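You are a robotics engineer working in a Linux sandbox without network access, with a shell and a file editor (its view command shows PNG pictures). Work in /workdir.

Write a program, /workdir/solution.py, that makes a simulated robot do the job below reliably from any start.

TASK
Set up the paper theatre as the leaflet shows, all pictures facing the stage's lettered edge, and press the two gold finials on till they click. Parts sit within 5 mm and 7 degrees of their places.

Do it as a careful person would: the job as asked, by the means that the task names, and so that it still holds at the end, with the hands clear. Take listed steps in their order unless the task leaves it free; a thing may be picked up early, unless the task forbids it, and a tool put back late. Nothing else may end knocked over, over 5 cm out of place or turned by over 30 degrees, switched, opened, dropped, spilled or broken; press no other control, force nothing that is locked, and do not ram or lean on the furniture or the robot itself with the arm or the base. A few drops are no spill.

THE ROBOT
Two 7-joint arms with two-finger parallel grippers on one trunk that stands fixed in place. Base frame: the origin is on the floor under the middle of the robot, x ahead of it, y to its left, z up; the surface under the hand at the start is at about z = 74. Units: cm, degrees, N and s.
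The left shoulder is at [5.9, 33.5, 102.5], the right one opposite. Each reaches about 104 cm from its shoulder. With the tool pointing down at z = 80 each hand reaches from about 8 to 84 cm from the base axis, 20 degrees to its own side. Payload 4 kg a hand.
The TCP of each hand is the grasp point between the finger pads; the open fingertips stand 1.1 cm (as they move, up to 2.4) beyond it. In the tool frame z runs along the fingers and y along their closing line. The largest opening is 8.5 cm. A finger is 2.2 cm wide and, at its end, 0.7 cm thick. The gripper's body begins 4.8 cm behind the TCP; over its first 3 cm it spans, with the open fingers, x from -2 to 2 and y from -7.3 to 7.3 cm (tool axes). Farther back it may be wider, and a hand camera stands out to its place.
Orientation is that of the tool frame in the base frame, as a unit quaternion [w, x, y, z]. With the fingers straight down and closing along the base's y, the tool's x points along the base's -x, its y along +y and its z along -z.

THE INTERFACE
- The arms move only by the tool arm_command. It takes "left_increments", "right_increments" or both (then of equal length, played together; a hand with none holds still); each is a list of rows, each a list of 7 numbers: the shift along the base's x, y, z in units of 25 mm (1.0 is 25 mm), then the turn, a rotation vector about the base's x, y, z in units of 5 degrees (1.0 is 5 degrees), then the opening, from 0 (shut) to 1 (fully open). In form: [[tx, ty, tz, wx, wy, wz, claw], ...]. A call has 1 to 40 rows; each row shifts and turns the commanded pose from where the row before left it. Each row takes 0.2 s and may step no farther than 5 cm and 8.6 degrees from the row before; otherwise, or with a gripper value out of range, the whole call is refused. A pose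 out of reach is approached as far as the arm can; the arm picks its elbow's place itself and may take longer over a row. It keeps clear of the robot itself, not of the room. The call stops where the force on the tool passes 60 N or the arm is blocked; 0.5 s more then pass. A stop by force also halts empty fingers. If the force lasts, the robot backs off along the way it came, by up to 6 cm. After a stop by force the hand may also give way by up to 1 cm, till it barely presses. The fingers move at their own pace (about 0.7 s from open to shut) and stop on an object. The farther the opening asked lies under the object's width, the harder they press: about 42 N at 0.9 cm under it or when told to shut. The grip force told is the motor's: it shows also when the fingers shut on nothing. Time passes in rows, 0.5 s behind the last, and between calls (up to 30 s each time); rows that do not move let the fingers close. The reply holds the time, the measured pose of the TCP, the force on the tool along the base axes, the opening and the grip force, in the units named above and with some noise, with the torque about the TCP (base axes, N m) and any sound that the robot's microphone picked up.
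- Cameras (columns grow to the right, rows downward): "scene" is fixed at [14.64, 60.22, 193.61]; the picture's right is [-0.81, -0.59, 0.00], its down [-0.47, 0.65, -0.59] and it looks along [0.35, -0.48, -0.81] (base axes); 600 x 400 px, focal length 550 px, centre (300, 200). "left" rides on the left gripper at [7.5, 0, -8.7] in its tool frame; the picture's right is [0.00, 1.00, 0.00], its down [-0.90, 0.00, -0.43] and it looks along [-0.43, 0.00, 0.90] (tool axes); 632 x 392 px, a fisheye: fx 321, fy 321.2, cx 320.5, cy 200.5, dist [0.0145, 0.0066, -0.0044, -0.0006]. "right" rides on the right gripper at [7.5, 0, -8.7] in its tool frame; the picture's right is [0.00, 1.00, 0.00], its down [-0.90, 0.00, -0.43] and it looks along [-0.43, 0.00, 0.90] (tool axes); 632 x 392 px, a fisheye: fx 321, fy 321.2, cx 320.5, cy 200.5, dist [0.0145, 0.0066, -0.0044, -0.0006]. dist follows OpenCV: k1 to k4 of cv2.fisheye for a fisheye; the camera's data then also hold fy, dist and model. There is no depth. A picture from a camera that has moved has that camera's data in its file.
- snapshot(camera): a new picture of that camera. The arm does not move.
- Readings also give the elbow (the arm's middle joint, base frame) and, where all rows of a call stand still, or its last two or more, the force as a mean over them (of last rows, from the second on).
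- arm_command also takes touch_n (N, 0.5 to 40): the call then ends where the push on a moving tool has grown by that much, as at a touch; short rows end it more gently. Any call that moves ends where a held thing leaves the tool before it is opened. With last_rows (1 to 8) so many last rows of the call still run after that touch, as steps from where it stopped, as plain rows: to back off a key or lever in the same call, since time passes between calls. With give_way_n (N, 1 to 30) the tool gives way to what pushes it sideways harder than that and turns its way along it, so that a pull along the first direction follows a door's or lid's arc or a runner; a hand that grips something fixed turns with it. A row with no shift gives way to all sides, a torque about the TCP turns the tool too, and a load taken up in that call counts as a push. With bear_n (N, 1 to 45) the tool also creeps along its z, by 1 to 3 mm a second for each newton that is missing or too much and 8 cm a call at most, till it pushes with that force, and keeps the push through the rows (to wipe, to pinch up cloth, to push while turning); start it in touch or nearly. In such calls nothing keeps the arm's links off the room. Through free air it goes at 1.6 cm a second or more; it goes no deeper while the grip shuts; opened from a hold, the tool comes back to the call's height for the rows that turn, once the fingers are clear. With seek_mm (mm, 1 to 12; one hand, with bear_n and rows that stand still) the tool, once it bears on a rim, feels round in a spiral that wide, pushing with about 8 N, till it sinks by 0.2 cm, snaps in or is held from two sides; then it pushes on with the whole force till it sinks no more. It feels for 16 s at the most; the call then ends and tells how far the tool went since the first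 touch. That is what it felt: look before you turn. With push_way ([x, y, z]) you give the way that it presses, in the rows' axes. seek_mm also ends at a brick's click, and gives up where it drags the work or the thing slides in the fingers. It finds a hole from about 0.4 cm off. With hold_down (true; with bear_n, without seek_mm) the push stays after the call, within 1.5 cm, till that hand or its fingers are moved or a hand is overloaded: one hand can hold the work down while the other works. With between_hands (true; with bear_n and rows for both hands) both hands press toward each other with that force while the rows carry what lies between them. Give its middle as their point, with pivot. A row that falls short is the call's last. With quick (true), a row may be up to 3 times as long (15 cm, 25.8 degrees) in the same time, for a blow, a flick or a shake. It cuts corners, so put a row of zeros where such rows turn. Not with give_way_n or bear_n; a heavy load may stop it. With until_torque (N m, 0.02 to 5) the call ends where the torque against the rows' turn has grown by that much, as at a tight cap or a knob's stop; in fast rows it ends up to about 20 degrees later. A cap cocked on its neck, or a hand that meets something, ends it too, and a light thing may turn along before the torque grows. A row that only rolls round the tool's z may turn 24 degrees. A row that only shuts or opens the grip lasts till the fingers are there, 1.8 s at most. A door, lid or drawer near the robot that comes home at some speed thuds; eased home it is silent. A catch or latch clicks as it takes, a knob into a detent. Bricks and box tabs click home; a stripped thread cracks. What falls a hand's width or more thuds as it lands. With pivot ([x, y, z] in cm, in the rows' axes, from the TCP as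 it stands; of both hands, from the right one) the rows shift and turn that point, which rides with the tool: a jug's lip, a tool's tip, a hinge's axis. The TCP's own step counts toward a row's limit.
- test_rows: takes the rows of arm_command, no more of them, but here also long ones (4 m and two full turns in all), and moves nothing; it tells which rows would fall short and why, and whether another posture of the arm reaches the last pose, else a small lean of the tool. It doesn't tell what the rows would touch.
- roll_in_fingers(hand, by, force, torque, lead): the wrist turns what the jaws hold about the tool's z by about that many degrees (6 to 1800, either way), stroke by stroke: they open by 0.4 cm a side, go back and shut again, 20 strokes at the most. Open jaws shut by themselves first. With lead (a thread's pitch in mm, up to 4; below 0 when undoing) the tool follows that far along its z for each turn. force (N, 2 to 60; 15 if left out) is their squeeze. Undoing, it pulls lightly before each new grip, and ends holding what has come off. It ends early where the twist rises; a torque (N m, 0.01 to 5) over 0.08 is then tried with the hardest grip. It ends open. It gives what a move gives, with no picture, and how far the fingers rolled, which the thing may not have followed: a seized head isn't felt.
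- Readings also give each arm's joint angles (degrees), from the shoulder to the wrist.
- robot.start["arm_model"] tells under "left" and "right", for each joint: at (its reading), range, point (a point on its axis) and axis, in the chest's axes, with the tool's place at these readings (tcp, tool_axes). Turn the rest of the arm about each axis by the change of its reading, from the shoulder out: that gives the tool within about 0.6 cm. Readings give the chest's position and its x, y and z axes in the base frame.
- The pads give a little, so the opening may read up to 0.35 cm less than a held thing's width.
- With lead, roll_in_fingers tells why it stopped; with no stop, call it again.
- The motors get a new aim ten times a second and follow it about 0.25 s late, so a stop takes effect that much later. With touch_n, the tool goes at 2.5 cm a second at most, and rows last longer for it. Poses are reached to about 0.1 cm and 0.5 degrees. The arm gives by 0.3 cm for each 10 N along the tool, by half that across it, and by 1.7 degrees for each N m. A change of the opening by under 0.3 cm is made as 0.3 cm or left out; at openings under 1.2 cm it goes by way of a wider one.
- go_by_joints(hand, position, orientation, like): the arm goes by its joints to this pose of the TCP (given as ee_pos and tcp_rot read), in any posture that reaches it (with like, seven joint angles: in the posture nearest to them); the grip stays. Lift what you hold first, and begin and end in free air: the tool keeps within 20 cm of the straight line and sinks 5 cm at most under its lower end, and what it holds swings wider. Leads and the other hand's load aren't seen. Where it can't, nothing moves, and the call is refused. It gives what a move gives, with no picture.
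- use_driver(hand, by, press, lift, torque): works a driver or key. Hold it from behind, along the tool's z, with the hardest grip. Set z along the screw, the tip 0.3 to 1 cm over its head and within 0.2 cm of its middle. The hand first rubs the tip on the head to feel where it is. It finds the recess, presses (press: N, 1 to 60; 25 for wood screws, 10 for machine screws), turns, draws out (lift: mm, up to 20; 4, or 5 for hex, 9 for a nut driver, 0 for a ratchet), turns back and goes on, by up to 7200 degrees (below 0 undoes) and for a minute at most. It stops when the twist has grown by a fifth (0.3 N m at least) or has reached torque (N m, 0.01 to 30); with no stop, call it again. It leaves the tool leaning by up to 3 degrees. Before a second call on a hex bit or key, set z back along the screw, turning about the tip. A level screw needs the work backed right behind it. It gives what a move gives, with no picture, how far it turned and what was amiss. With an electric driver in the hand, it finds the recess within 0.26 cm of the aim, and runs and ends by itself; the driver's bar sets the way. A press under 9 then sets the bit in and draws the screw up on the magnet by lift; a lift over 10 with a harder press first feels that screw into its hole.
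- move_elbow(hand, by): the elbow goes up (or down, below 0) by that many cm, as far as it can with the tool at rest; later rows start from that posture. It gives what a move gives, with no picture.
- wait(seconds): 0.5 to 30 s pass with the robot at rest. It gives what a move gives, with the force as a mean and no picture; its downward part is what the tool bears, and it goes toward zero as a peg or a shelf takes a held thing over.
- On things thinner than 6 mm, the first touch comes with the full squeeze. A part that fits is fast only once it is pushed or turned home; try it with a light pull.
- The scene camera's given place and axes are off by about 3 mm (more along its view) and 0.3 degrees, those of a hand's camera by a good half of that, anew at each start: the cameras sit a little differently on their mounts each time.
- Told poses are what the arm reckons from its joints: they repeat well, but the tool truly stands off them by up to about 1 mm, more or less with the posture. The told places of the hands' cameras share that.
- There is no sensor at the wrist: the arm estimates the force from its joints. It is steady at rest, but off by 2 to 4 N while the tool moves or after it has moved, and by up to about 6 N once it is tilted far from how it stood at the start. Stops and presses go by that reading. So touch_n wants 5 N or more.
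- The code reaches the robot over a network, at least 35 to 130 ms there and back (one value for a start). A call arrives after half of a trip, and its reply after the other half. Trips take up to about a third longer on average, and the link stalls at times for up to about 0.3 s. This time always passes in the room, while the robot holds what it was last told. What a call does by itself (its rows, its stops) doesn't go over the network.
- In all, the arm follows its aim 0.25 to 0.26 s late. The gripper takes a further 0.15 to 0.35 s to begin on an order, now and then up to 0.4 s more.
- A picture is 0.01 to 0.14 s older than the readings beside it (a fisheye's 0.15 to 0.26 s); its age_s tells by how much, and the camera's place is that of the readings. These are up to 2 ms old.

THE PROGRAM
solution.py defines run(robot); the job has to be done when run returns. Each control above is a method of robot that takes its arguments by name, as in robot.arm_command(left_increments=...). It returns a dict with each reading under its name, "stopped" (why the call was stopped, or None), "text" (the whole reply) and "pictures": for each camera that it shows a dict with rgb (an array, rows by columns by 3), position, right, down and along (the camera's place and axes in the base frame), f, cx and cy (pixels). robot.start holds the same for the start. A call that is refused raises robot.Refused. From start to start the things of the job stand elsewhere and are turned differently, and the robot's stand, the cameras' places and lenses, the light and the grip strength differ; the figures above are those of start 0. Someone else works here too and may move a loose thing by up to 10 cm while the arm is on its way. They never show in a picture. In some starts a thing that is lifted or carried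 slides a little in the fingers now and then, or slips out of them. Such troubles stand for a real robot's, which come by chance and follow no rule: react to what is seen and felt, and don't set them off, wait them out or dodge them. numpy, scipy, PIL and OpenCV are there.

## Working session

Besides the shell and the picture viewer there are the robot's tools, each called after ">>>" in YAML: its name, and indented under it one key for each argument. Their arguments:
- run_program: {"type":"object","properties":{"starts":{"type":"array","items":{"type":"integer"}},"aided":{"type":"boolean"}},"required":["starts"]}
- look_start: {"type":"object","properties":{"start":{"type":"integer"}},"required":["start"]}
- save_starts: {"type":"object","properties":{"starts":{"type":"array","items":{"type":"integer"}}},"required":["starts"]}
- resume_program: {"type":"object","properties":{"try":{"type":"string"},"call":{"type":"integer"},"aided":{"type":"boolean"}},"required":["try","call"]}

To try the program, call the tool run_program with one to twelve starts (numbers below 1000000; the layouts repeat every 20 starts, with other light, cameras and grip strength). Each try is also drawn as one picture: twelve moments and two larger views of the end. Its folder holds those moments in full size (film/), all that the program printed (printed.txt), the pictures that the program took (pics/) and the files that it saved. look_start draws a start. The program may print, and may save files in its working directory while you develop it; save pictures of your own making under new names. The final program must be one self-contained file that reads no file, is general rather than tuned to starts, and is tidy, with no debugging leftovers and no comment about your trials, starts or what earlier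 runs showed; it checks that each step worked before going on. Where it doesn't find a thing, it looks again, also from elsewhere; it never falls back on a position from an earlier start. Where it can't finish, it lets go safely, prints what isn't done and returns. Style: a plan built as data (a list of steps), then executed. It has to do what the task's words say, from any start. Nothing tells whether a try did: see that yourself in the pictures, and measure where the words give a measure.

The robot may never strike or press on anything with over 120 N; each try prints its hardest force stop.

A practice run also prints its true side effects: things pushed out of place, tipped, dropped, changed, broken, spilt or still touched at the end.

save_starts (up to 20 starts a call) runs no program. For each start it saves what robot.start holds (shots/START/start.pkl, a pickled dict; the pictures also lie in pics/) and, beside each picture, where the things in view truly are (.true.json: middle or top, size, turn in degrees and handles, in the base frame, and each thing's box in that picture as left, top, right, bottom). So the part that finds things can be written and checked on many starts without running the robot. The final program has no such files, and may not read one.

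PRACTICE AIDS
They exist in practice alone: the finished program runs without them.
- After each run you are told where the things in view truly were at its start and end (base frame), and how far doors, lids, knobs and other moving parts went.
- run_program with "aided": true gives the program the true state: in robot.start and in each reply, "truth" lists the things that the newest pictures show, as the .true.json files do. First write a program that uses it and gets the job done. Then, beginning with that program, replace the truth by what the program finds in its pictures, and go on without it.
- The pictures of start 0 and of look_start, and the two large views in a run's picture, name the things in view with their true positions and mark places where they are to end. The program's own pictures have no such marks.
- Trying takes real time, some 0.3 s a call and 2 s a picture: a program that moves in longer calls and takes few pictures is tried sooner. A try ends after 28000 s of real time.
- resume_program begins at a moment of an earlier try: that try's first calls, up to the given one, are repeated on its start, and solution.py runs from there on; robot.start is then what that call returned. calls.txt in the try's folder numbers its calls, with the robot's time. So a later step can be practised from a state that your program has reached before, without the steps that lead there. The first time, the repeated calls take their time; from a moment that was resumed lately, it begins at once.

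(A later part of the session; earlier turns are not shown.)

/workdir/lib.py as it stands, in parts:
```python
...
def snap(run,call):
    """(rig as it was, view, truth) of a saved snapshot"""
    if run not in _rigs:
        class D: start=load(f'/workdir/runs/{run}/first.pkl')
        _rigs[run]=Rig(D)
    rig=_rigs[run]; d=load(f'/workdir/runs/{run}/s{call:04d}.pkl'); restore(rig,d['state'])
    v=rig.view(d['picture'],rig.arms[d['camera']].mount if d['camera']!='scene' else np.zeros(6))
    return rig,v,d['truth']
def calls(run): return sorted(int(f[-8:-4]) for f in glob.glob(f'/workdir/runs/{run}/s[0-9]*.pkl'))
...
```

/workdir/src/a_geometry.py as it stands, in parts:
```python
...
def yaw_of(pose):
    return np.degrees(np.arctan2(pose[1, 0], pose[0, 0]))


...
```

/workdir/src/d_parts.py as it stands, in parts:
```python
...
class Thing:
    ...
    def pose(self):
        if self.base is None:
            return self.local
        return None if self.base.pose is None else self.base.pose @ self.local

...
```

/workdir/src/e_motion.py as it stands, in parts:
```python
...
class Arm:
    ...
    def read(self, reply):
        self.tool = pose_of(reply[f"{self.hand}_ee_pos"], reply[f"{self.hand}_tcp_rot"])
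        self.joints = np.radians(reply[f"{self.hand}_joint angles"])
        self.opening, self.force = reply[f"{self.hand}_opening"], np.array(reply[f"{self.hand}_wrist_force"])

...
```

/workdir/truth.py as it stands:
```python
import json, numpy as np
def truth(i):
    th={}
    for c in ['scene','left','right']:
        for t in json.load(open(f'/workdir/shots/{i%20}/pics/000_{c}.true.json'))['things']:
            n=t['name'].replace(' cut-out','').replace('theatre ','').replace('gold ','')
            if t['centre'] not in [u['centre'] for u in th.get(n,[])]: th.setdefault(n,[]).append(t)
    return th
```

>>> run_program:
  starts: [100,101,102,103,104,105,106,107,108,109]
  aided: true

```text
start 100: the program ran to its end; ended at 744 s after 370 calls; force stops 0; side effects: none; picture: runs/015_start100/film.png
truly, at the start (base frame, cm): theatre stage middle [62.5, -2.2, 75.5], turned 176.0 degrees; sky backdrop cut-out middle [72.8, 27.1, 82.6], turned -86.0 degrees; apple tree cut-out middle [73.7, -29.7, 80.7], turned -109.0 degrees; cottage cut-out middle [65.3, 20.0, 79.5], turned -86.0 degrees; fir tree cut-out middle [64.5, 31.0, 80.8], turned -86.0 degrees; pink flower cut-out middle [65.8, -27.0, 78.9], turned -109.0 degrees; sunflower cut-out middle [57.6, 28.9, 78.9], turned -86.0 degrees; tulip cut-out middle [58.4, 18.5, 78.8], turned -86.0 degrees; toadstool cut-out middle [51.2, 21.4, 77.2], turned -86.0 degrees; snail cut-out middle [57.8, -24.2, 77.1], turned -109.0 degrees; theatre post middle [72.2, -38.8, 83.9], turned -109.0 degrees; theatre post middle [65.6, -36.5, 83.9], turned -109.0 degrees; theatre arch middle [59.8, -42.7, 79.1], turned 161.0 degrees; gold finial middle [78.1, -31.6, 76.6], turned -38.0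 degrees; gold finial middle [66.3, -52.6, 75.2], turned -74.0 degrees; arch parts board middle [62.5, -34.8, 75.4], turned -109.0 degrees
truly, at the end (base frame, cm): theatre stage middle [62.5, -2.2, 75.5], turned 176.0 degrees; sky backdrop cut-out middle [61.9, -10.4, 84.0], turned 176.0 degrees; apple tree cut-out middle [69.4, -7.0, 82.1], turned 176.0 degrees; cottage cut-out middle [62.2, -6.6, 80.9], turned 177.0 degrees; fir tree cut-out middle [55.0, -6.1, 82.2], turned 176.0 degrees; pink flower cut-out middle [69.3, -2.4, 80.3], turned 176.0 degrees; sunflower cut-out middle [55.7, -1.7, 80.3], turned 177.0 degrees; tulip cut-out middle [62.5, -2.2, 80.2], turned 176.0 degrees; toadstool cut-out middle [58.5, 2.7, 78.6], turned 177.0 degrees; snail cut-out middle [67.0, 2.1, 78.5], turned 176.0 degrees; theatre post middle [75.4, 4.8, 84.3], turned -126.0 degrees; theatre post middle [50.5, 6.4, 84.3], turned -104.0 degrees; theatre arch middle [63.0, 5.5, 93.9], turned 177.0 degrees; gold finial middle [50.5, 6.3, 93.9], turned -60.0 degrees; gold finial middle [75.4, 4.8, 93.9], turned -30.0 degrees; paper theatre leaflet middle [94.8, 1.3, 87.3], turned -86.0 degrees
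the first finial isn't where it was seen
[370   744] END cpu 64

start 101: the program ran to its end; ended at 690 s after 334 calls; force stops 0; side effects: none; picture: runs/015_start101/film.png
truly, at the start (base frame, cm): theatre stage middle [61.8, 0.5, 75.5], turned 12.0 degrees; sky backdrop cut-out middle [73.6, 32.2, 82.6], turned -97.0 degrees; apple tree cut-out middle [70.7, -27.6, 80.7], turned -87.0 degrees; cottage cut-out middle [64.9, 26.7, 79.5], turned -97.0 degrees; fir tree cut-out middle [66.2, 37.6, 80.8], turned -97.0 degrees; pink flower cut-out middle [62.3, -28.0, 78.9], turned -87.0 degrees; sunflower cut-out middle [59.1, 37.0, 78.9], turned -97.0 degrees; tulip cut-out middle [57.8, 26.6, 78.8], turned -97.0 degrees; toadstool cut-out middle [51.3, 30.9, 77.2], turned -97.0 degrees; snail cut-out middle [53.9, -28.5, 77.1], turned -87.0 degrees; theatre post middle [72.8, -36.4, 83.9], turned -87.0 degrees; theatre post middle [65.9, -36.8, 83.9], turned -87.0 degrees; theatre arch middle [62.8, -44.8, 79.1], turned -177.0 degrees; gold finial middle [50.8, -26.4, 76.6], turned -16.0 degrees; gold finial middle [71.8, -18.7, 75.0], turned 7.0 degrees; slotted scenery board middle [62.7, 33.5, 74.8], turned -97.0 degrees
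truly, at the end (base frame, cm): theatre stage middle [61.8, 0.5, 75.5], turned 12.0 degrees; sky backdrop cut-out middle [60.3, 8.1, 84.0], turned 12.0 degrees; apple tree cut-out middle [53.9, 3.2, 82.1], turned 12.0 degrees; cottage cut-out middle [60.9, 4.7, 80.9], turned 12.0 degrees; fir tree cut-out middle [68.1, 6.2, 82.2], turned 12.0 degrees; pink flower cut-out middle [55.3, -1.1, 80.3], turned 12.0 degrees; sunflower cut-out middle [68.5, 1.8, 80.3], turned 12.0 degrees; tulip cut-out middle [61.9, 0.4, 80.2], turned 12.0 degrees; toadstool cut-out middle [66.9, -3.2, 78.6], turned 12.0 degrees; snail cut-out middle [58.6, -5.0, 78.5], turned 12.0 degrees; theatre post middle [51.2, -9.8, 84.3], turned -89.0 degrees; theatre post middle [75.7, -4.7, 84.3], turned -89.0 degrees; theatre arch middle [63.4, -7.2, 93.9], turned 12.0 degrees; gold finial middle [51.2, -9.8, 93.9], turned -30.0 degrees; gold finial middle [75.7, -4.7, 93.9], turned -175.0 degrees; arch parts board middle [62.3, -36.5, 75.4], turned -87.0 degrees
[334   690] END cpu 82

start 102: the program ran to its end; ended at 651 s after 323 calls; force stops 0; side effects: none; picture: runs/015_start102/film.png
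truly, at the start (base frame, cm): theatre stage middle [62.3, -3.3, 75.5], turned 13.0 degrees; sky backdrop cut-out middle [74.0, 28.2, 82.6], turned -83.0 degrees; apple tree cut-out middle [70.1, -27.0, 80.7], turned -91.0 degrees; cottage cut-out middle [66.8, 20.8, 79.5], turned -83.0 degrees; fir tree cut-out middle [65.5, 31.7, 80.8], turned -83.0 degrees; pink flower cut-out middle [61.8, -26.9, 78.9], turned -91.0 degrees; sunflower cut-out middle [58.7, 29.4, 78.9], turned -83.0 degrees; tulip cut-out middle [60.0, 19.0, 78.8], turned -83.0 degrees; toadstool cut-out middle [52.6, 21.6, 77.2], turned -83.0 degrees; snail cut-out middle [53.3, -26.8, 77.1], turned -91.0 degrees; theatre post middle [71.6, -36.1, 83.9], turned -91.0 degrees; theatre post middle [64.6, -36.0, 83.9], turned -91.0 degrees; theatre arch middle [61.0, -43.7, 79.1], turned 179.0 degrees; gold finial middle [49.8, -37.2, 76.6], turned 46.0 degrees; gold finial middle [65.1, -24.6, 76.6], turned -16.0 degrees; slotted scenery board middle [63.0, 26.9, 74.8], turned -83.0 degrees
truly, at the end (base frame, cm): theatre stage middle [62.3, -3.3, 75.5], turned 13.0 degrees; sky backdrop cut-out middle [60.4, 4.6, 84.0], turned 13.0 degrees; apple tree cut-out middle [54.3, -0.8, 82.1], turned 13.0 degrees; cottage cut-out middle [61.3, 0.9, 80.9], turned 13.0 degrees; fir tree cut-out middle [68.3, 2.6, 82.2], turned 13.0 degrees; pink flower cut-out middle [55.8, -5.1, 80.3], turned 13.0 degrees; sunflower cut-out middle [69.0, -1.8, 80.3], turned 13.0 degrees; tulip cut-out middle [62.3, -3.4, 80.2], turned 13.0 degrees; toadstool cut-out middle [67.5, -6.9, 78.6], turned 13.0 degrees; snail cut-out middle [59.4, -8.8, 78.5], turned 14.0 degrees; theatre post middle [52.0, -13.9,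 84.3], turned -87.0 degrees; theatre post middle [76.3, -8.1, 84.3], turned -65.0 degrees; theatre arch middle [64.2, -11.0, 93.9], turned 13.0 degrees; gold finial middle [76.3, -8.1, 93.9], turned -147.0 degrees; gold finial middle [52.0, -13.9, 93.9], turned -176.0 degrees; arch parts board middle [61.3, -35.4, 75.4], turned -91.0 degrees
the second finial isn't where it was seen
the peg for the second finial isn't to be seen
[323   651] END cpu 78

start 103: the program ran to its end; ended at 622 s after 311 calls; force stops 0; side effects: none; picture: runs/015_start103/film.png
truly, at the start (base frame, cm): theatre stage middle [56.0, -0.8, 75.5], turned -153.0 degrees; sky backdrop cut-out middle [75.1, 31.9, 82.6], turned -88.0 degrees; apple tree cut-out middle [74.1, -24.0, 80.7], turned -90.0 degrees; cottage cut-out middle [67.4, 25.1, 79.5], turned -88.0 degrees; fir tree cut-out middle [67.0, 36.1, 80.8], turned -88.0 degrees; pink flower cut-out middle [65.8, -24.0, 78.9], turned -90.0 degrees; sunflower cut-out middle [60.0, 34.4, 78.9], turned -88.0 degrees; tulip cut-out middle [60.4, 23.9, 78.8], turned -88.0 degrees; toadstool cut-out middle [53.3, 27.2, 77.2], turned -88.0 degrees; snail cut-out middle [57.3, -24.0, 77.1], turned -90.0 degrees; theatre post middle [75.8, -33.0, 83.9], turned -90.0 degrees; theatre post middle [68.8, -33.0, 83.9], turned -90.0 degrees; theatre arch middle [65.3, -40.8, 79.1], turned -180.0 degrees; gold finial middle [50.9, -22.1, 76.6], turned 152.0 degrees; gold finial middle [57.0, -34.9, 76.6], turned 64.0 degrees; slotted scenery board middle [64.1, 31.6, 74.8], turned -88.0 degrees
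truly, at the end (base frame, cm): theatre stage middle [56.0, -0.8, 75.5], turned -153.0 degrees; sky backdrop cut-out middle [59.8, -8.3, 84.0], turned -153.0 degrees; apple tree cut-out middle [64.4, -1.4, 82.1], turned -153.0 degrees; cottage cut-out middle [58.0, -4.7, 80.9], turned -153.0 degrees; fir tree cut-out middle [51.6, -7.9, 82.2], turned -153.0 degrees; pink flower cut-out middle [62.1, 2.4, 80.3], turned -153.0 degrees; sunflower cut-out middle [49.9, -3.9, 80.3], turned -153.0 degrees; tulip cut-out middle [56.0, -0.8, 80.2], turned -153.0 degrees; toadstool cut-out middle [50.1, 1.4, 78.6], turned -153.0 degrees; snail cut-out middle [57.6, 5.2, 78.5], turned -153.0 degrees; theatre post middle [63.5, 11.9, 84.3], turned -54.0 degrees; theatre post middle [41.3, 0.4, 84.3], turned -93.0 degrees; theatre arch middle [52.4, 6.2, 93.9], turned -153.0 degrees; gold finial middle [41.2, 0.4, 93.9], turned -4.0 degrees; gold finial middle [63.6, 11.9, 93.9], turned -115.0 degrees; slotted scenery board middle [64.1, 31.6, 74.8], turned -88.0 degrees
[311   622] END cpu 61

start 104: the program ran to its end; ended at 914 s after 374 calls; force stops 0; side effects: th arch is still touched; picture: runs/015_start104/film.png
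truly, at the start (base frame, cm): theatre stage middle [62.8, 3.2, 75.5], turned 162.0 degrees; sky backdrop cut-out middle [75.4, 35.9, 82.6], turned -90.0 degrees; apple tree cut-out middle [66.4, -21.7, 80.7], turned -100.0 degrees; cottage cut-out middle [67.4, 29.4, 79.5], turned -90.0 degrees; fir tree cut-out middle [67.4, 40.4, 80.8], turned -90.0 degrees; pink flower cut-out middle [58.2, -20.2, 78.9], turned -100.0 degrees; sunflower cut-out middle [60.4, 38.9, 78.9], turned -90.0 degrees; tulip cut-out middle [60.4, 28.4, 78.8], turned -90.0 degrees; toadstool cut-out middle [53.4, 32.0, 77.2], turned -90.0 degrees; snail cut-out middle [49.8, -18.7, 77.1], turned -100.0 degrees; theatre post middle [66.4, -30.8, 83.9], turned -100.0 degrees; theatre post middle [59.6, -29.6, 83.9], turned -100.0 degrees; theatre arch middle [54.7, -36.6, 79.1], turned 170.0 degrees; gold finial middle [52.1, -39.6, 76.6], turned 147.0 degrees; gold finial middle [62.0, -22.3, 76.6], turned 7.0 degrees; slotted scenery board middle [64.4, 35.9, 74.8], turned -90.0 degrees
truly, at the end (base frame, cm): theatre stage middle [62.8, 3.2, 75.5], turned 162.0 degrees; sky backdrop cut-out middle [60.3, -4.2, 84.0], turned 162.0 degrees; apple tree cut-out middle [68.2, -3.2, 82.1], turned 162.0 degrees; cottage cut-out middle [61.4, -1.0, 80.9], turned 162.0 degrees; fir tree cut-out middle [54.6, 1.3, 82.2], turned 162.0 degrees; pink flower cut-out middle [69.2, 1.1, 80.3], turned 162.0 degrees; sunflower cut-out middle [56.3, 5.3, 80.3], turned 162.0 degrees; tulip cut-out middle [62.8, 3.2, 80.2], turned 161.0 degrees; toadstool cut-out middle [60.2, 8.9, 78.6], turned 162.0 degrees; snail cut-out middle [68.3, 6.2, 78.5], turned 162.0 degrees; theatre post middle [77.1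, 6.7, 84.3], turned -159.0 degrees; theatre post middle [53.4, 14.5, 84.3], turned -99.0 degrees; theatre arch middle [38.9, -36.0, 102.7], turned 120.0 degrees; gold finial middle [52.1, -39.6, 76.6], turned 147.0 degrees; gold finial middle [61.9, -22.3, 76.6], turned 7.0 degrees; arch parts board middle [56.2, -28.5, 75.4], turned -100.0 degrees
the right hand finds no grip for the arch
the right hand has no free way
the right hand has no free way
the right hand has no free way
[374   914] END cpu 235

start 105: the program ran to its end; ended at 830 s after 400 calls; force stops 0; side effects: none; picture: runs/015_start105/film.png
truly, at the start (base frame, cm): theatre stage middle [55.3, -0.9, 75.5], turned 18.0 degrees; sky backdrop cut-out middle [74.5, 30.7, 82.6], turned -90.0 degrees; apple tree cut-out middle [74.6, -25.8, 80.7], turned -93.0 degrees; cottage cut-out middle [66.5, 24.2, 79.5], turned -90.0 degrees; fir tree cut-out middle [66.5, 35.2, 80.8], turned -90.0 degrees; pink flower cut-out middle [66.3, -25.3, 78.9], turned -93.0 degrees; sunflower cut-out middle [59.5, 33.6, 78.9], turned -90.0 degrees; tulip cut-out middle [59.6, 23.1, 78.8], turned -90.0 degrees; toadstool cut-out middle [52.5, 26.6, 77.2], turned -90.0 degrees; snail cut-out middle [57.8, -24.9, 77.1], turned -93.0 degrees; theatre post middle [75.8, -34.9, 83.9], turned -93.0 degrees; theatre post middle [68.8, -34.5, 83.9], turned -93.0 degrees; theatre arch middle [64.9, -42.1, 79.1], turned 177.0 degrees; gold finial middle [71.5, -28.1, 76.6], turned -44.0 degrees; gold finial middle [61.4, -34.9, 76.6], turned -135.0 degrees; arch parts board middle [65.3, -33.8, 75.4], turned -93.0 degrees
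truly, at the end (base frame, cm): theatre stage middle [55.3, -0.9, 75.5], turned 18.0 degrees; sky backdrop cut-out middle [52.8, 6.8, 84.0], turned 18.0 degrees; apple tree cut-out middle [47.1, 1.3, 82.1], turned 18.0 degrees; cottage cut-out middle [53.9, 3.2, 80.9], turned 17.0 degrees; fir tree cut-out middle [60.7, 5.6, 82.2], turned 18.0 degrees; pink flower cut-out middle [48.8, -3.0, 80.3], turned 18.0 degrees; sunflower cut-out middle [61.8, 1.1, 80.3], turned 18.0 degrees; tulip cut-out middle [55.4, -1.1, 80.2], turned 18.0 degrees; toadstool cut-out middle [60.7, -4.1, 78.6], turned 18.0 degrees; snail cut-out middle [52.7, -6.6, 78.5], turned 18.0 degrees; theatre post middle [45.7, -12.2, 84.3], turned -100.0 degrees; theatre post middle [69.6, -4.6, 84.3], turned -103.0 degrees; theatre arch middle [57.6, -8.4, 93.9], turned 18.0 degrees; gold finial middle [45.7, -12.2, 93.9], turned -150.0 degrees; gold finial middle [69.6, -4.6, 93.9], turned 83.0 degrees; slotted scenery board middle [63.6, 30.7, 74.8], turned -89.0 degrees
the first finial isn't where it was seen
the second finial has moved
the peg for the second finial isn't to be seen
[400   830] END cpu 97

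start 106: the program ran to its end; ended at 672 s after 312 calls; force stops 0; side effects: none; picture: runs/015_start106/film.png
truly, at the start (base frame, cm): theatre stage middle [59.3, -0.3, 75.5], turned 95.0 degrees; sky backdrop cut-out middle [78.9, 34.3, 82.6], turned -91.0 degrees; apple tree cut-out middle [72.7, -25.3, 80.7], turned -91.0 degrees; cottage cut-out middle [70.8, 27.9, 79.5], turned -91.0 degrees; fir tree cut-out middle [71.0, 38.9, 80.8], turned -91.0 degrees; pink flower cut-out middle [64.3, -25.2, 78.9], turned -91.0 degrees; sunflower cut-out middle [64.0, 37.5, 78.9], turned -91.0 degrees; tulip cut-out middle [63.8, 27.0, 78.8], turned -91.0 degrees; toadstool cut-out middle [56.9, 30.6, 77.2], turned -91.0 degrees; snail cut-out middle [55.8, -25.2, 77.1], turned -91.0 degrees; theatre post middle [74.3, -34.3, 83.9], turned -91.0 degrees; theatre post middle [67.3, -34.3, 83.9], turned -91.0 degrees; theatre arch middle [63.7, -42.1, 79.1], turned 179.0 degrees; gold finial middle [59.2, -21.1, 76.6], turned -159.0 degrees; gold finial middle [66.1, -46.4, 76.6], turned -143.0 degrees; arch parts board middle [63.8, -33.8, 75.4], turned -91.0 degrees
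truly, at the end (base frame, cm): theatre stage middle [59.3, -0.3, 75.5], turned 95.0 degrees; sky backdrop cut-out middle [51.1, -1.0, 84.0], turned 95.0 degrees; apple tree cut-out middle [55.5, -7.9, 82.1], turned 95.0 degrees; cottage cut-out middle [54.9, -0.6, 80.9], turned 95.0 degrees; fir tree cut-out middle [54.3, 6.5, 82.2], turned 95.0 degrees; pink flower cut-out middle [59.9, -7.1, 80.3], turned 95.0 degrees; sunflower cut-out middle [58.5, 6.5, 80.3], turned 95.0 degrees; tulip cut-out middle [59.3, -0.3, 80.2], turned 95.0 degrees; toadstool cut-out middle [63.5, 4.3, 78.6], turned 95.0 degrees; snail cut-out middle [64.3, -4.1, 78.5], turned 95.0 degrees; theatre post middle [68.2, -12.0, 84.3], turned -85.0 degrees; theatre post middle [65.9, 12.8, 84.3], turned -125.0 degrees; theatre arch middle [67.1, 0.4, 93.9], turned 95.0 degrees; gold finial middle [66.0, 12.8, 93.9], turned -163.0 degrees; gold finial middle [68.2, -12.0, 93.9], turned -119.0 degrees; arch parts board middle [63.8, -33.8, 75.4], turned -91.0 degrees
the right hand has no free way
the right hand can't get a view of the second finial
the right arm fell short
the right hand can't get a view of the second finial
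the right hand can't get a view of the second finial
[312   672] END cpu 84

start 107: the program ran to its end; ended at 605 s after 314 calls; force stops 0; side effects: none; picture: runs/015_start107/film.png
truly, at the start (base frame, cm): theatre stage middle [63.3, -1.9, 75.5], turned -97.0 degrees; sky backdrop cut-out middle [71.5, 32.8, 82.6], turned -89.0 degrees; apple tree cut-out middle [74.1, -24.0, 80.7], turned -90.0 degrees; cottage cut-out middle [63.6, 26.2, 79.5], turned -89.0 degrees; fir tree cut-out middle [63.5, 37.2, 80.8], turned -89.0 degrees; pink flower cut-out middle [65.8, -24.0, 78.9], turned -90.0 degrees; sunflower cut-out middle [56.5, 35.7, 78.9], turned -89.0 degrees; tulip cut-out middle [56.6, 25.2, 78.8], turned -89.0 degrees; toadstool cut-out middle [49.6, 28.6, 77.2], turned -89.0 degrees; snail cut-out middle [57.3, -24.0, 77.1], turned -90.0 degrees; theatre post middle [75.8, -33.0, 83.9], turned -90.0 degrees; theatre post middle [68.8, -33.0, 83.9], turned -90.0 degrees; theatre arch middle [65.3, -40.8, 79.1], turned -180.0 degrees; gold finial middle [74.4, -46.6, 75.2], turned -117.0 degrees; gold finial middle [52.8, -26.4, 76.6], turned 129.0 degrees; slotted scenery board middle [60.5, 32.7, 74.8], turned -89.0 degrees
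truly, at the end (base frame, cm): theatre stage middle [63.3, -1.9, 75.5], turned -97.0 degrees; sky backdrop cut-out middle [71.4, -2.9, 84.0], turned -97.0 degrees; apple tree cut-out middle [68.4, 4.7, 82.1], turned -97.0 degrees; cottage cut-out middle [67.7, -2.4, 80.9], turned -97.0 degrees; fir tree cut-out middle [67.0, -9.6, 82.2], turned -97.0 degrees; pink flower cut-out middle [64.1, 4.8, 80.3], turned -97.0 degrees; sunflower cut-out middle [62.5, -8.6, 80.3], turned -97.0 degrees; tulip cut-out middle [63.3, -1.9, 80.2], turned -97.0 degrees; toadstool cut-out middle [58.2, -5.5, 78.6], turned -97.0 degrees; snail cut-out middle [59.3, 2.8, 78.5], turned -97.0 degrees; theatre post middle [57.1, 11.4, 84.3], turned -95.0 degrees; theatre post middle [54.0, -13.4, 84.3], turned -97.0 degrees; theatre arch middle [55.5, -1.0, 93.9], turned -97.0 degrees; gold finial middle [57.1, 11.4, 93.9], turned -84.0 degrees; gold finial middle [54.0, -13.4, 93.9], turned -129.0 degrees; slotted scenery board middle [60.6, 32.7, 74.8], turned -89.0 degrees
stopped in row 34 (right hand): the arm was blocked (upper arm on something outside); the commanded pose is now the measured one
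[314   604] END cpu 66

start 108: the program ran to its end; ended at 395 s after 166 calls; force stops 0; side effects: none; picture: runs/015_start108/film.png
truly, at the start (base frame, cm): theatre stage middle [62.4, -1.9, 75.5], turned -12.0 degrees; sky backdrop cut-out middle [76.1, 33.2, 82.6], turned -91.0 degrees; apple tree cut-out middle [71.6, -26.6, 80.7], turned -94.0 degrees; cottage cut-out middle [68.0, 26.8, 79.5], turned -91.0 degrees; fir tree cut-out middle [68.2, 37.8, 80.8], turned -91.0 degrees; pink flower cut-out middle [63.3, -25.9, 78.9], turned -94.0 degrees; sunflower cut-out middle [61.2, 36.5, 78.9], turned -91.0 degrees; tulip cut-out middle [61.0, 26.0, 78.8], turned -91.0 degrees; toadstool cut-out middle [54.0, 29.6, 77.2], turned -91.0 degrees; snail cut-out middle [54.8, -25.3, 77.1], turned -94.0 degrees; theatre post middle [72.5, -35.7, 83.9], turned -94.0 degrees; theatre post middle [65.6, -35.2, 83.9], turned -94.0 degrees; theatre arch middle [61.5, -42.7, 79.1], turned 176.0 degrees; gold finial middle [49.6, -46.5, 76.7], turned -117.0 degrees; gold finial middle [59.5, -18.5, 75.3], turned 98.0 degrees; slotted scenery board middle [65.1, 33.4, 74.8], turned -91.0 degrees
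truly, at the end (base frame, cm): theatre stage middle [62.4, -1.9, 75.5], turned -12.0 degrees; sky backdrop cut-out middle [64.1, 6.1, 84.0], turned -12.0 degrees; apple tree cut-out middle [56.1, 3.7, 82.1], turned -12.0 degrees; cottage cut-out middle [63.3, 2.3, 80.9], turned -12.0 degrees; fir tree cut-out middle [70.3, 0.9, 82.2], turned -12.0 degrees; pink flower cut-out middle [63.3, -26.0, 78.9], turned -95.0 degrees; sunflower cut-out middle [60.9, 24.6, 78.0], turned 179.0 degrees; tulip cut-out middle [62.3, -1.9, 80.2], turned -12.0 degrees; toadstool cut-out middle [54.1, 29.6, 77.2], turned -91.0 degrees; snail cut-out middle [54.9, -25.3, 77.1], turned -95.0 degrees; theatre post middle [72.6, -35.7, 83.9], turned -95.0 degrees; theatre post middle [65.6, -35.2, 83.9], turned -95.0 degrees; theatre arch middle [61.5, -42.7, 79.1], turned 175.0 degrees; gold finial middle [49.6, -46.3, 76.6], turned -135.0 degrees; gold finial middle [59.5, -18.5, 75.3], turned 98.0 degrees; slotted scenery board middle [65.2, 33.4, 74.8], turned -91.0 degrees
the sunflower slipped out of the fingers
the sunflower isn't to be seen on its board
the sunflower isn't to be seen on its board
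the sunflower isn't to be seen on its board
[166   395] END cpu 77

start 109: the program ran to its end; ended at 225 s after 111 calls; force stops 0; side effects: none; picture: runs/015_start109/film.png
truly, at the start (base frame, cm): theatre stage middle [59.5, -2.1, 75.5], turned 28.0 degrees; sky backdrop cut-out middle [72.4, 33.5, 82.6], turned -84.0 degrees; apple tree cut-out middle [73.0, -26.4, 80.7], turned -88.0 degrees; cottage cut-out middle [65.1, 26.1, 79.5], turned -84.0 degrees; fir tree cut-out middle [63.9, 37.1, 80.8], turned -84.0 degrees; pink flower cut-out middle [64.6, -26.7, 78.9], turned -88.0 degrees; sunflower cut-out middle [57.1, 34.8, 78.9], turned -84.0 degrees; tulip cut-out middle [58.3, 24.4, 78.8], turned -84.0 degrees; toadstool cut-out middle [50.9, 27.1, 77.2], turned -84.0 degrees; snail cut-out middle [56.1, -26.9, 77.1], turned -88.0 degrees; theatre post middle [74.9, -35.4, 83.9], turned -88.0 degrees; theatre post middle [67.9, -35.6, 83.9], turned -88.0 degrees; theatre arch middle [64.6, -43.5, 79.1], turned -178.0 degrees; gold finial middle [70.5, -24.0, 76.6], turned -18.0 degrees; gold finial middle [49.6, -27.5, 76.6], turned -108.0 degrees; arch parts board middle [64.4, -35.2, 75.4], turned -88.0 degrees
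truly, at the end (base frame, cm): theatre stage middle [59.5, -2.1, 75.5], turned 28.0 degrees; sky backdrop cut-out middle [72.4, 33.5, 82.6], turned -84.0 degrees; apple tree cut-out middle [39.2, -16.0, 74.1], turned -163.0 degrees; cottage cut-out middle [57.5, 1.7, 80.9], turned 28.0 degrees; fir tree cut-out middle [63.7, 5.2, 82.2], turned 28.0 degrees; pink flower cut-out middle [64.6, -26.7, 78.9], turned -88.0 degrees; sunflower cut-out middle [57.1, 34.8, 78.9], turned -84.0 degrees; tulip cut-out middle [58.3, 24.4, 78.8], turned -84.0 degrees; toadstool cut-out middle [50.9, 27.1, 77.2], turned -84.0 degrees; snail cut-out middle [56.1, -26.9, 77.1], turned -88.0 degrees; theatre post middle [74.9, -35.4, 83.9], turned -88.0 degrees; theatre post middle [67.9, -35.6, 83.9], turned -88.0 degrees; theatre arch middle [64.6, -43.5, 79.1], turned -178.0 degrees; gold finial middle [70.5, -24.0, 76.6], turned -18.0 degrees; gold finial middle [49.6, -27.5, 76.6], turned -108.0 degrees; arch parts board middle [64.4, -35.2, 75.4], turned -88.0 degrees
the apple tree slipped out of the fingers
the apple tree isn't to be seen on its board
the apple tree isn't to be seen on its board
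the apple tree isn't to be seen on its board
[111   225] END cpu 32
```

```bash
cd /workdir; f() { grep -v TEXT runs/015_start$1/log.txt | grep -B$3 -A$4 -m1 "$2" | cut -c1-${5:-200}; echo; }; f 107 "blocked" 4 0; f 106 "no free way" 4 12 170; f 108 slipped 4 0; f 109 slipped 4 0; grep -h "stopped in row.*left the tool" runs/015_start10[89]/log.txt | grep -o "stopped in row [0-9]*" | uniq
```

```text
[260   473] fit check_unmoved second finial share 0.91 n 39 moved [ 0.02 -0.06  0.  ] [0. 0. 0.] at [ 74.2  -46.64  75.15] 12.7 [(260, [74.4, -46.6, 75.2], -117.0, 128), (260, [54.0, -13.4, 93.9], -12
[261   475] arm_ r 3 {'touch_n': 12} [ 74.21 -47.24  77.04  95.68   0.01   0.16] F [-0.2  0.1  1.8] M [-0.05 -0.19  0.01] op 4.63 0.0  
[262   477] arm_ r 1  [ 74.22 -47.25  77.09  95.68   0.01   0.16] F [-0.3  0.3  2.2] M [-0.11 -0.2   0.01] op 2.81 34.7  
[263   478] arm_ r 3  [ 74.25 -47.22  79.11  95.68  -0.08   0.08] F [ 0.8  0.4 -0.2] M [-0.05 -0.15  0.16] op 2.81 34.7  
[264   487] arm_ r 36  [  40.1   -41.37   82.9  -108.24  -28.52    1.08] F [-0.8 -0.4  1.4] M [-0.07 -0.12  0.14] op 2.81 35.0 {'the right upper arm leant on something, up to 81 N': '', 'hardest press

[205   434] fit check_unmoved slab share 0.95 n 86 moved [0.03 0.1  0.  ] [0. 0. 0.] at [ 64.05 -33.87  75.6 ] -90.8 
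[206   436] arm_ r 4 {'touch_n': 12} [ 64.5  -42.11  81.28 179.    20.17   0.29] F [-0.1  1.3  0.8] M [-0.26  0.1   0.04] op 1.47 0.1  
[207   438] arm_ r 1  [ 64.5  -42.12  81.3  179.    20.17   0.29] F [0.3 1.  1. ] M [-0.28  0.18  0.02] op 0.29 18.5  
[208   439] arm_ r 3  [ 64.46 -42.14  83.33 179.    20.17   0.29] F [-0.4  0.3 -1.9] M [-0.3   0.21 -0.26] op 0.29 18.8  
[208   439] TROUBLE the right hand has no free way
[209   444] arm_ r 18  [ 38.98 -36.   104.99 -60.    -0.1   -0.06] F [ 0.6 -0.5 -2.2] M [ 0.11  0.19 -0.04] op 0.29 19.1  
[210   446] arm_ l 10  [ 51.95  17.   104.03   0.23   5.04  -0.01] F [ 0.3  0.9 -1.1] M [-0.07  0.06 -0.08] op 1.47 0.1  
[211   448] arm_ l 1  [ 51.95  17.01 104.04   0.22   5.04  -0.12] F [ 0.5  0.8 -1.3] M [-0.07  0.09 -0.07] op 8.47 0.3  
[212   448] snapshot left
[213   448] snapshot scene
[213   448] fit gold_balls slab share 0.78 n 14 moved [ 0.09  0.21 -0.08] [0. 0. 0.] at [ 59.09 -20.99  76.61] 0.0 
[213   448] STEP 15 set_part right arch cpu 61
[214   453] arm_ l 10  [ 39.96  39.99 105.06  60.26  -0.21  -0.14] F [ 0.1  0.2 -1.9] M [ 0.09 -0.05 -0.14] op 8.47 0.1  
[215   460] arm_ r 31  [66.99 -0.38 99.36 95.34 20.3  -0.05] F [0.  0.6 0.1] M [-0.26  0.11  0.05] op 0.29 18.6  
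[216   460] snapshot right
[216   460] fit track slab share 0.68 n 668 moved [-0.04 -0.12  0.  ] [ 0.    0.   -0.32] at [59.35 -0.38 77.  ] 94.7 
[217   462] arm_ r 4  [67.09 -0.42 98.67 94.85 20.22 -0.04] F [ 0.6  0.5 -0.4] M [-0.27  0.11  0.13] op 0.29 19.4  

[133   285] arm_ l 4 {'touch_n': 12} [ 61.42  37.4   82.44 -91.05  29.9   -0.47] F [-0.6  1.5 -0.8] M [-0.11 -0.01  0.19] op 1.47 0.0  
[134   286] arm_ l 1  [ 61.39  37.4   82.45 -90.97  29.92  -0.5 ] F [-1.4  1.3 -0.4] M [-0.12  0.04  0.2 ] op 0.29 22.0  
[135   288] arm_ l 3  [ 61.38  37.4   84.49 -91.01  29.75  -0.32] F [0.2 0.9 0.5] M [ 0.27 -0.02 -0.07] op 0.29 21.4  
[136   296] arm_ l 40  [ 63.99  22.08 104.52 163.56   0.15  -0.21] F [-1.   0.6  0.5] M [-0.07 -0.13 -0.05] op 0.0 20.8 {'heard': 'thud', 'stopped in row 25 (left hand)': 'the held thing left the tool
[136   296] TROUBLE the sunflower slipped out of the fingers

[ 77   153] arm_ r 7 {'touch_n': 8} [51.3  -1.63 87.06 28.13 -0.5  -0.11] F [ 1.3 -1.1 -1.6] M [-0.01  0.27  0.  ] op 0.28 34.9 {'stopped in row 7 (right hand)': "the force on the tool changed by as m
[ 78   155] arm_ r 18 {'touch_n': 12} [51.27 -1.64 87.03 28.13 -0.5  -0.11] F [ 0.9 -1.8 -1.7] M [0.05 0.22 0.03] op 0.28 35.6 {'stopped in row 6 (right hand)': "the force on the tool changed by as mu
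[ 79   156] arm_ r 2  [51.31 -1.57 88.5  28.13 -0.36 -0.03] F [ 1.7 -0.2 -0.8] M [-0.08  0.2  -0.11] op 0.28 35.8  
[ 80   162] arm_ r 29  [  36.06   -9.87  100.92 -178.62   -0.23   -0.46] F [ 0.5  0.6 -1.7] M [-0.05  0.2   0.  ] op 0.0 32.5 {'heard': 'thud', 'stopped in row 27 (right hand)': 'the held thing left t
[ 80   162] TROUBLE the apple tree slipped out of the fingers

stopped in row 25
stopped in row 27
```

```bash
cd /workdir && cat > tmp/q8.py <<'E'
exec(open('/workdir/lib.py').read())
for i in range(100,110):
    run=f'015_start{i}'; c=calls(run); rig,v,t=snap(run,c[4]); sc=rig.scene
    print(i,'wall',sc.wall,'leaflet',None if sc.leaflet.pose is None else (sc.leaflet.pose[:2,3],round(yaw_of(sc.leaflet.pose))))
E
python3 tmp/q8.py
```

```text
100 wall -63.0 leaflet (array([85.5 ,  0.31]), -86)
101 wall -63.0 leaflet (array([85.8 ,  2.01]), -94)
102 wall -63.0 leaflet (array([84.53,  8.21]), -93)
103 wall -62.5 leaflet (array([ 84.73, -10.07]), -86)
104 wall -57.5 leaflet (array([84.35, -2.42]), -84)
105 wall -63.0 leaflet (array([81.09,  3.43]), -89)
106 wall -62.5 leaflet (array([83.01, -3.2 ]), -85)
107 wall -63.0 leaflet (array([82.35,  2.63]), -86)
108 wall -63.5 leaflet (array([84.23, -3.24]), -92)
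109 wall -62.5 leaflet (array([83.53,  6.77]), -100)
```

```bash
cd /workdir && ls && wc src/*.py
```

```text
__pycache__
base.py
both.sh
build.sh
cam.py
ed.py
ex1.py
ex2.py
fake.py
kin.py
lib.py
mont.py
pics
runs
shots
solution.py
src
start0
tmp
truth.py
   153    609   4876 src/a_geometry.py
   168   1026   8442 src/b_hand.py
   304   1779  14606 src/c_vision.py
   404   2945  22073 src/d_parts.py
   318   1797  15812 src/e_motion.py
   269   1853  14243 src/f_looking.py
   356   2144  17047 src/g_skills.py
    46    126   1318 src/h_plan.py
   141    633   6223 src/z_debug.py
  2159  12912 104640 total
```

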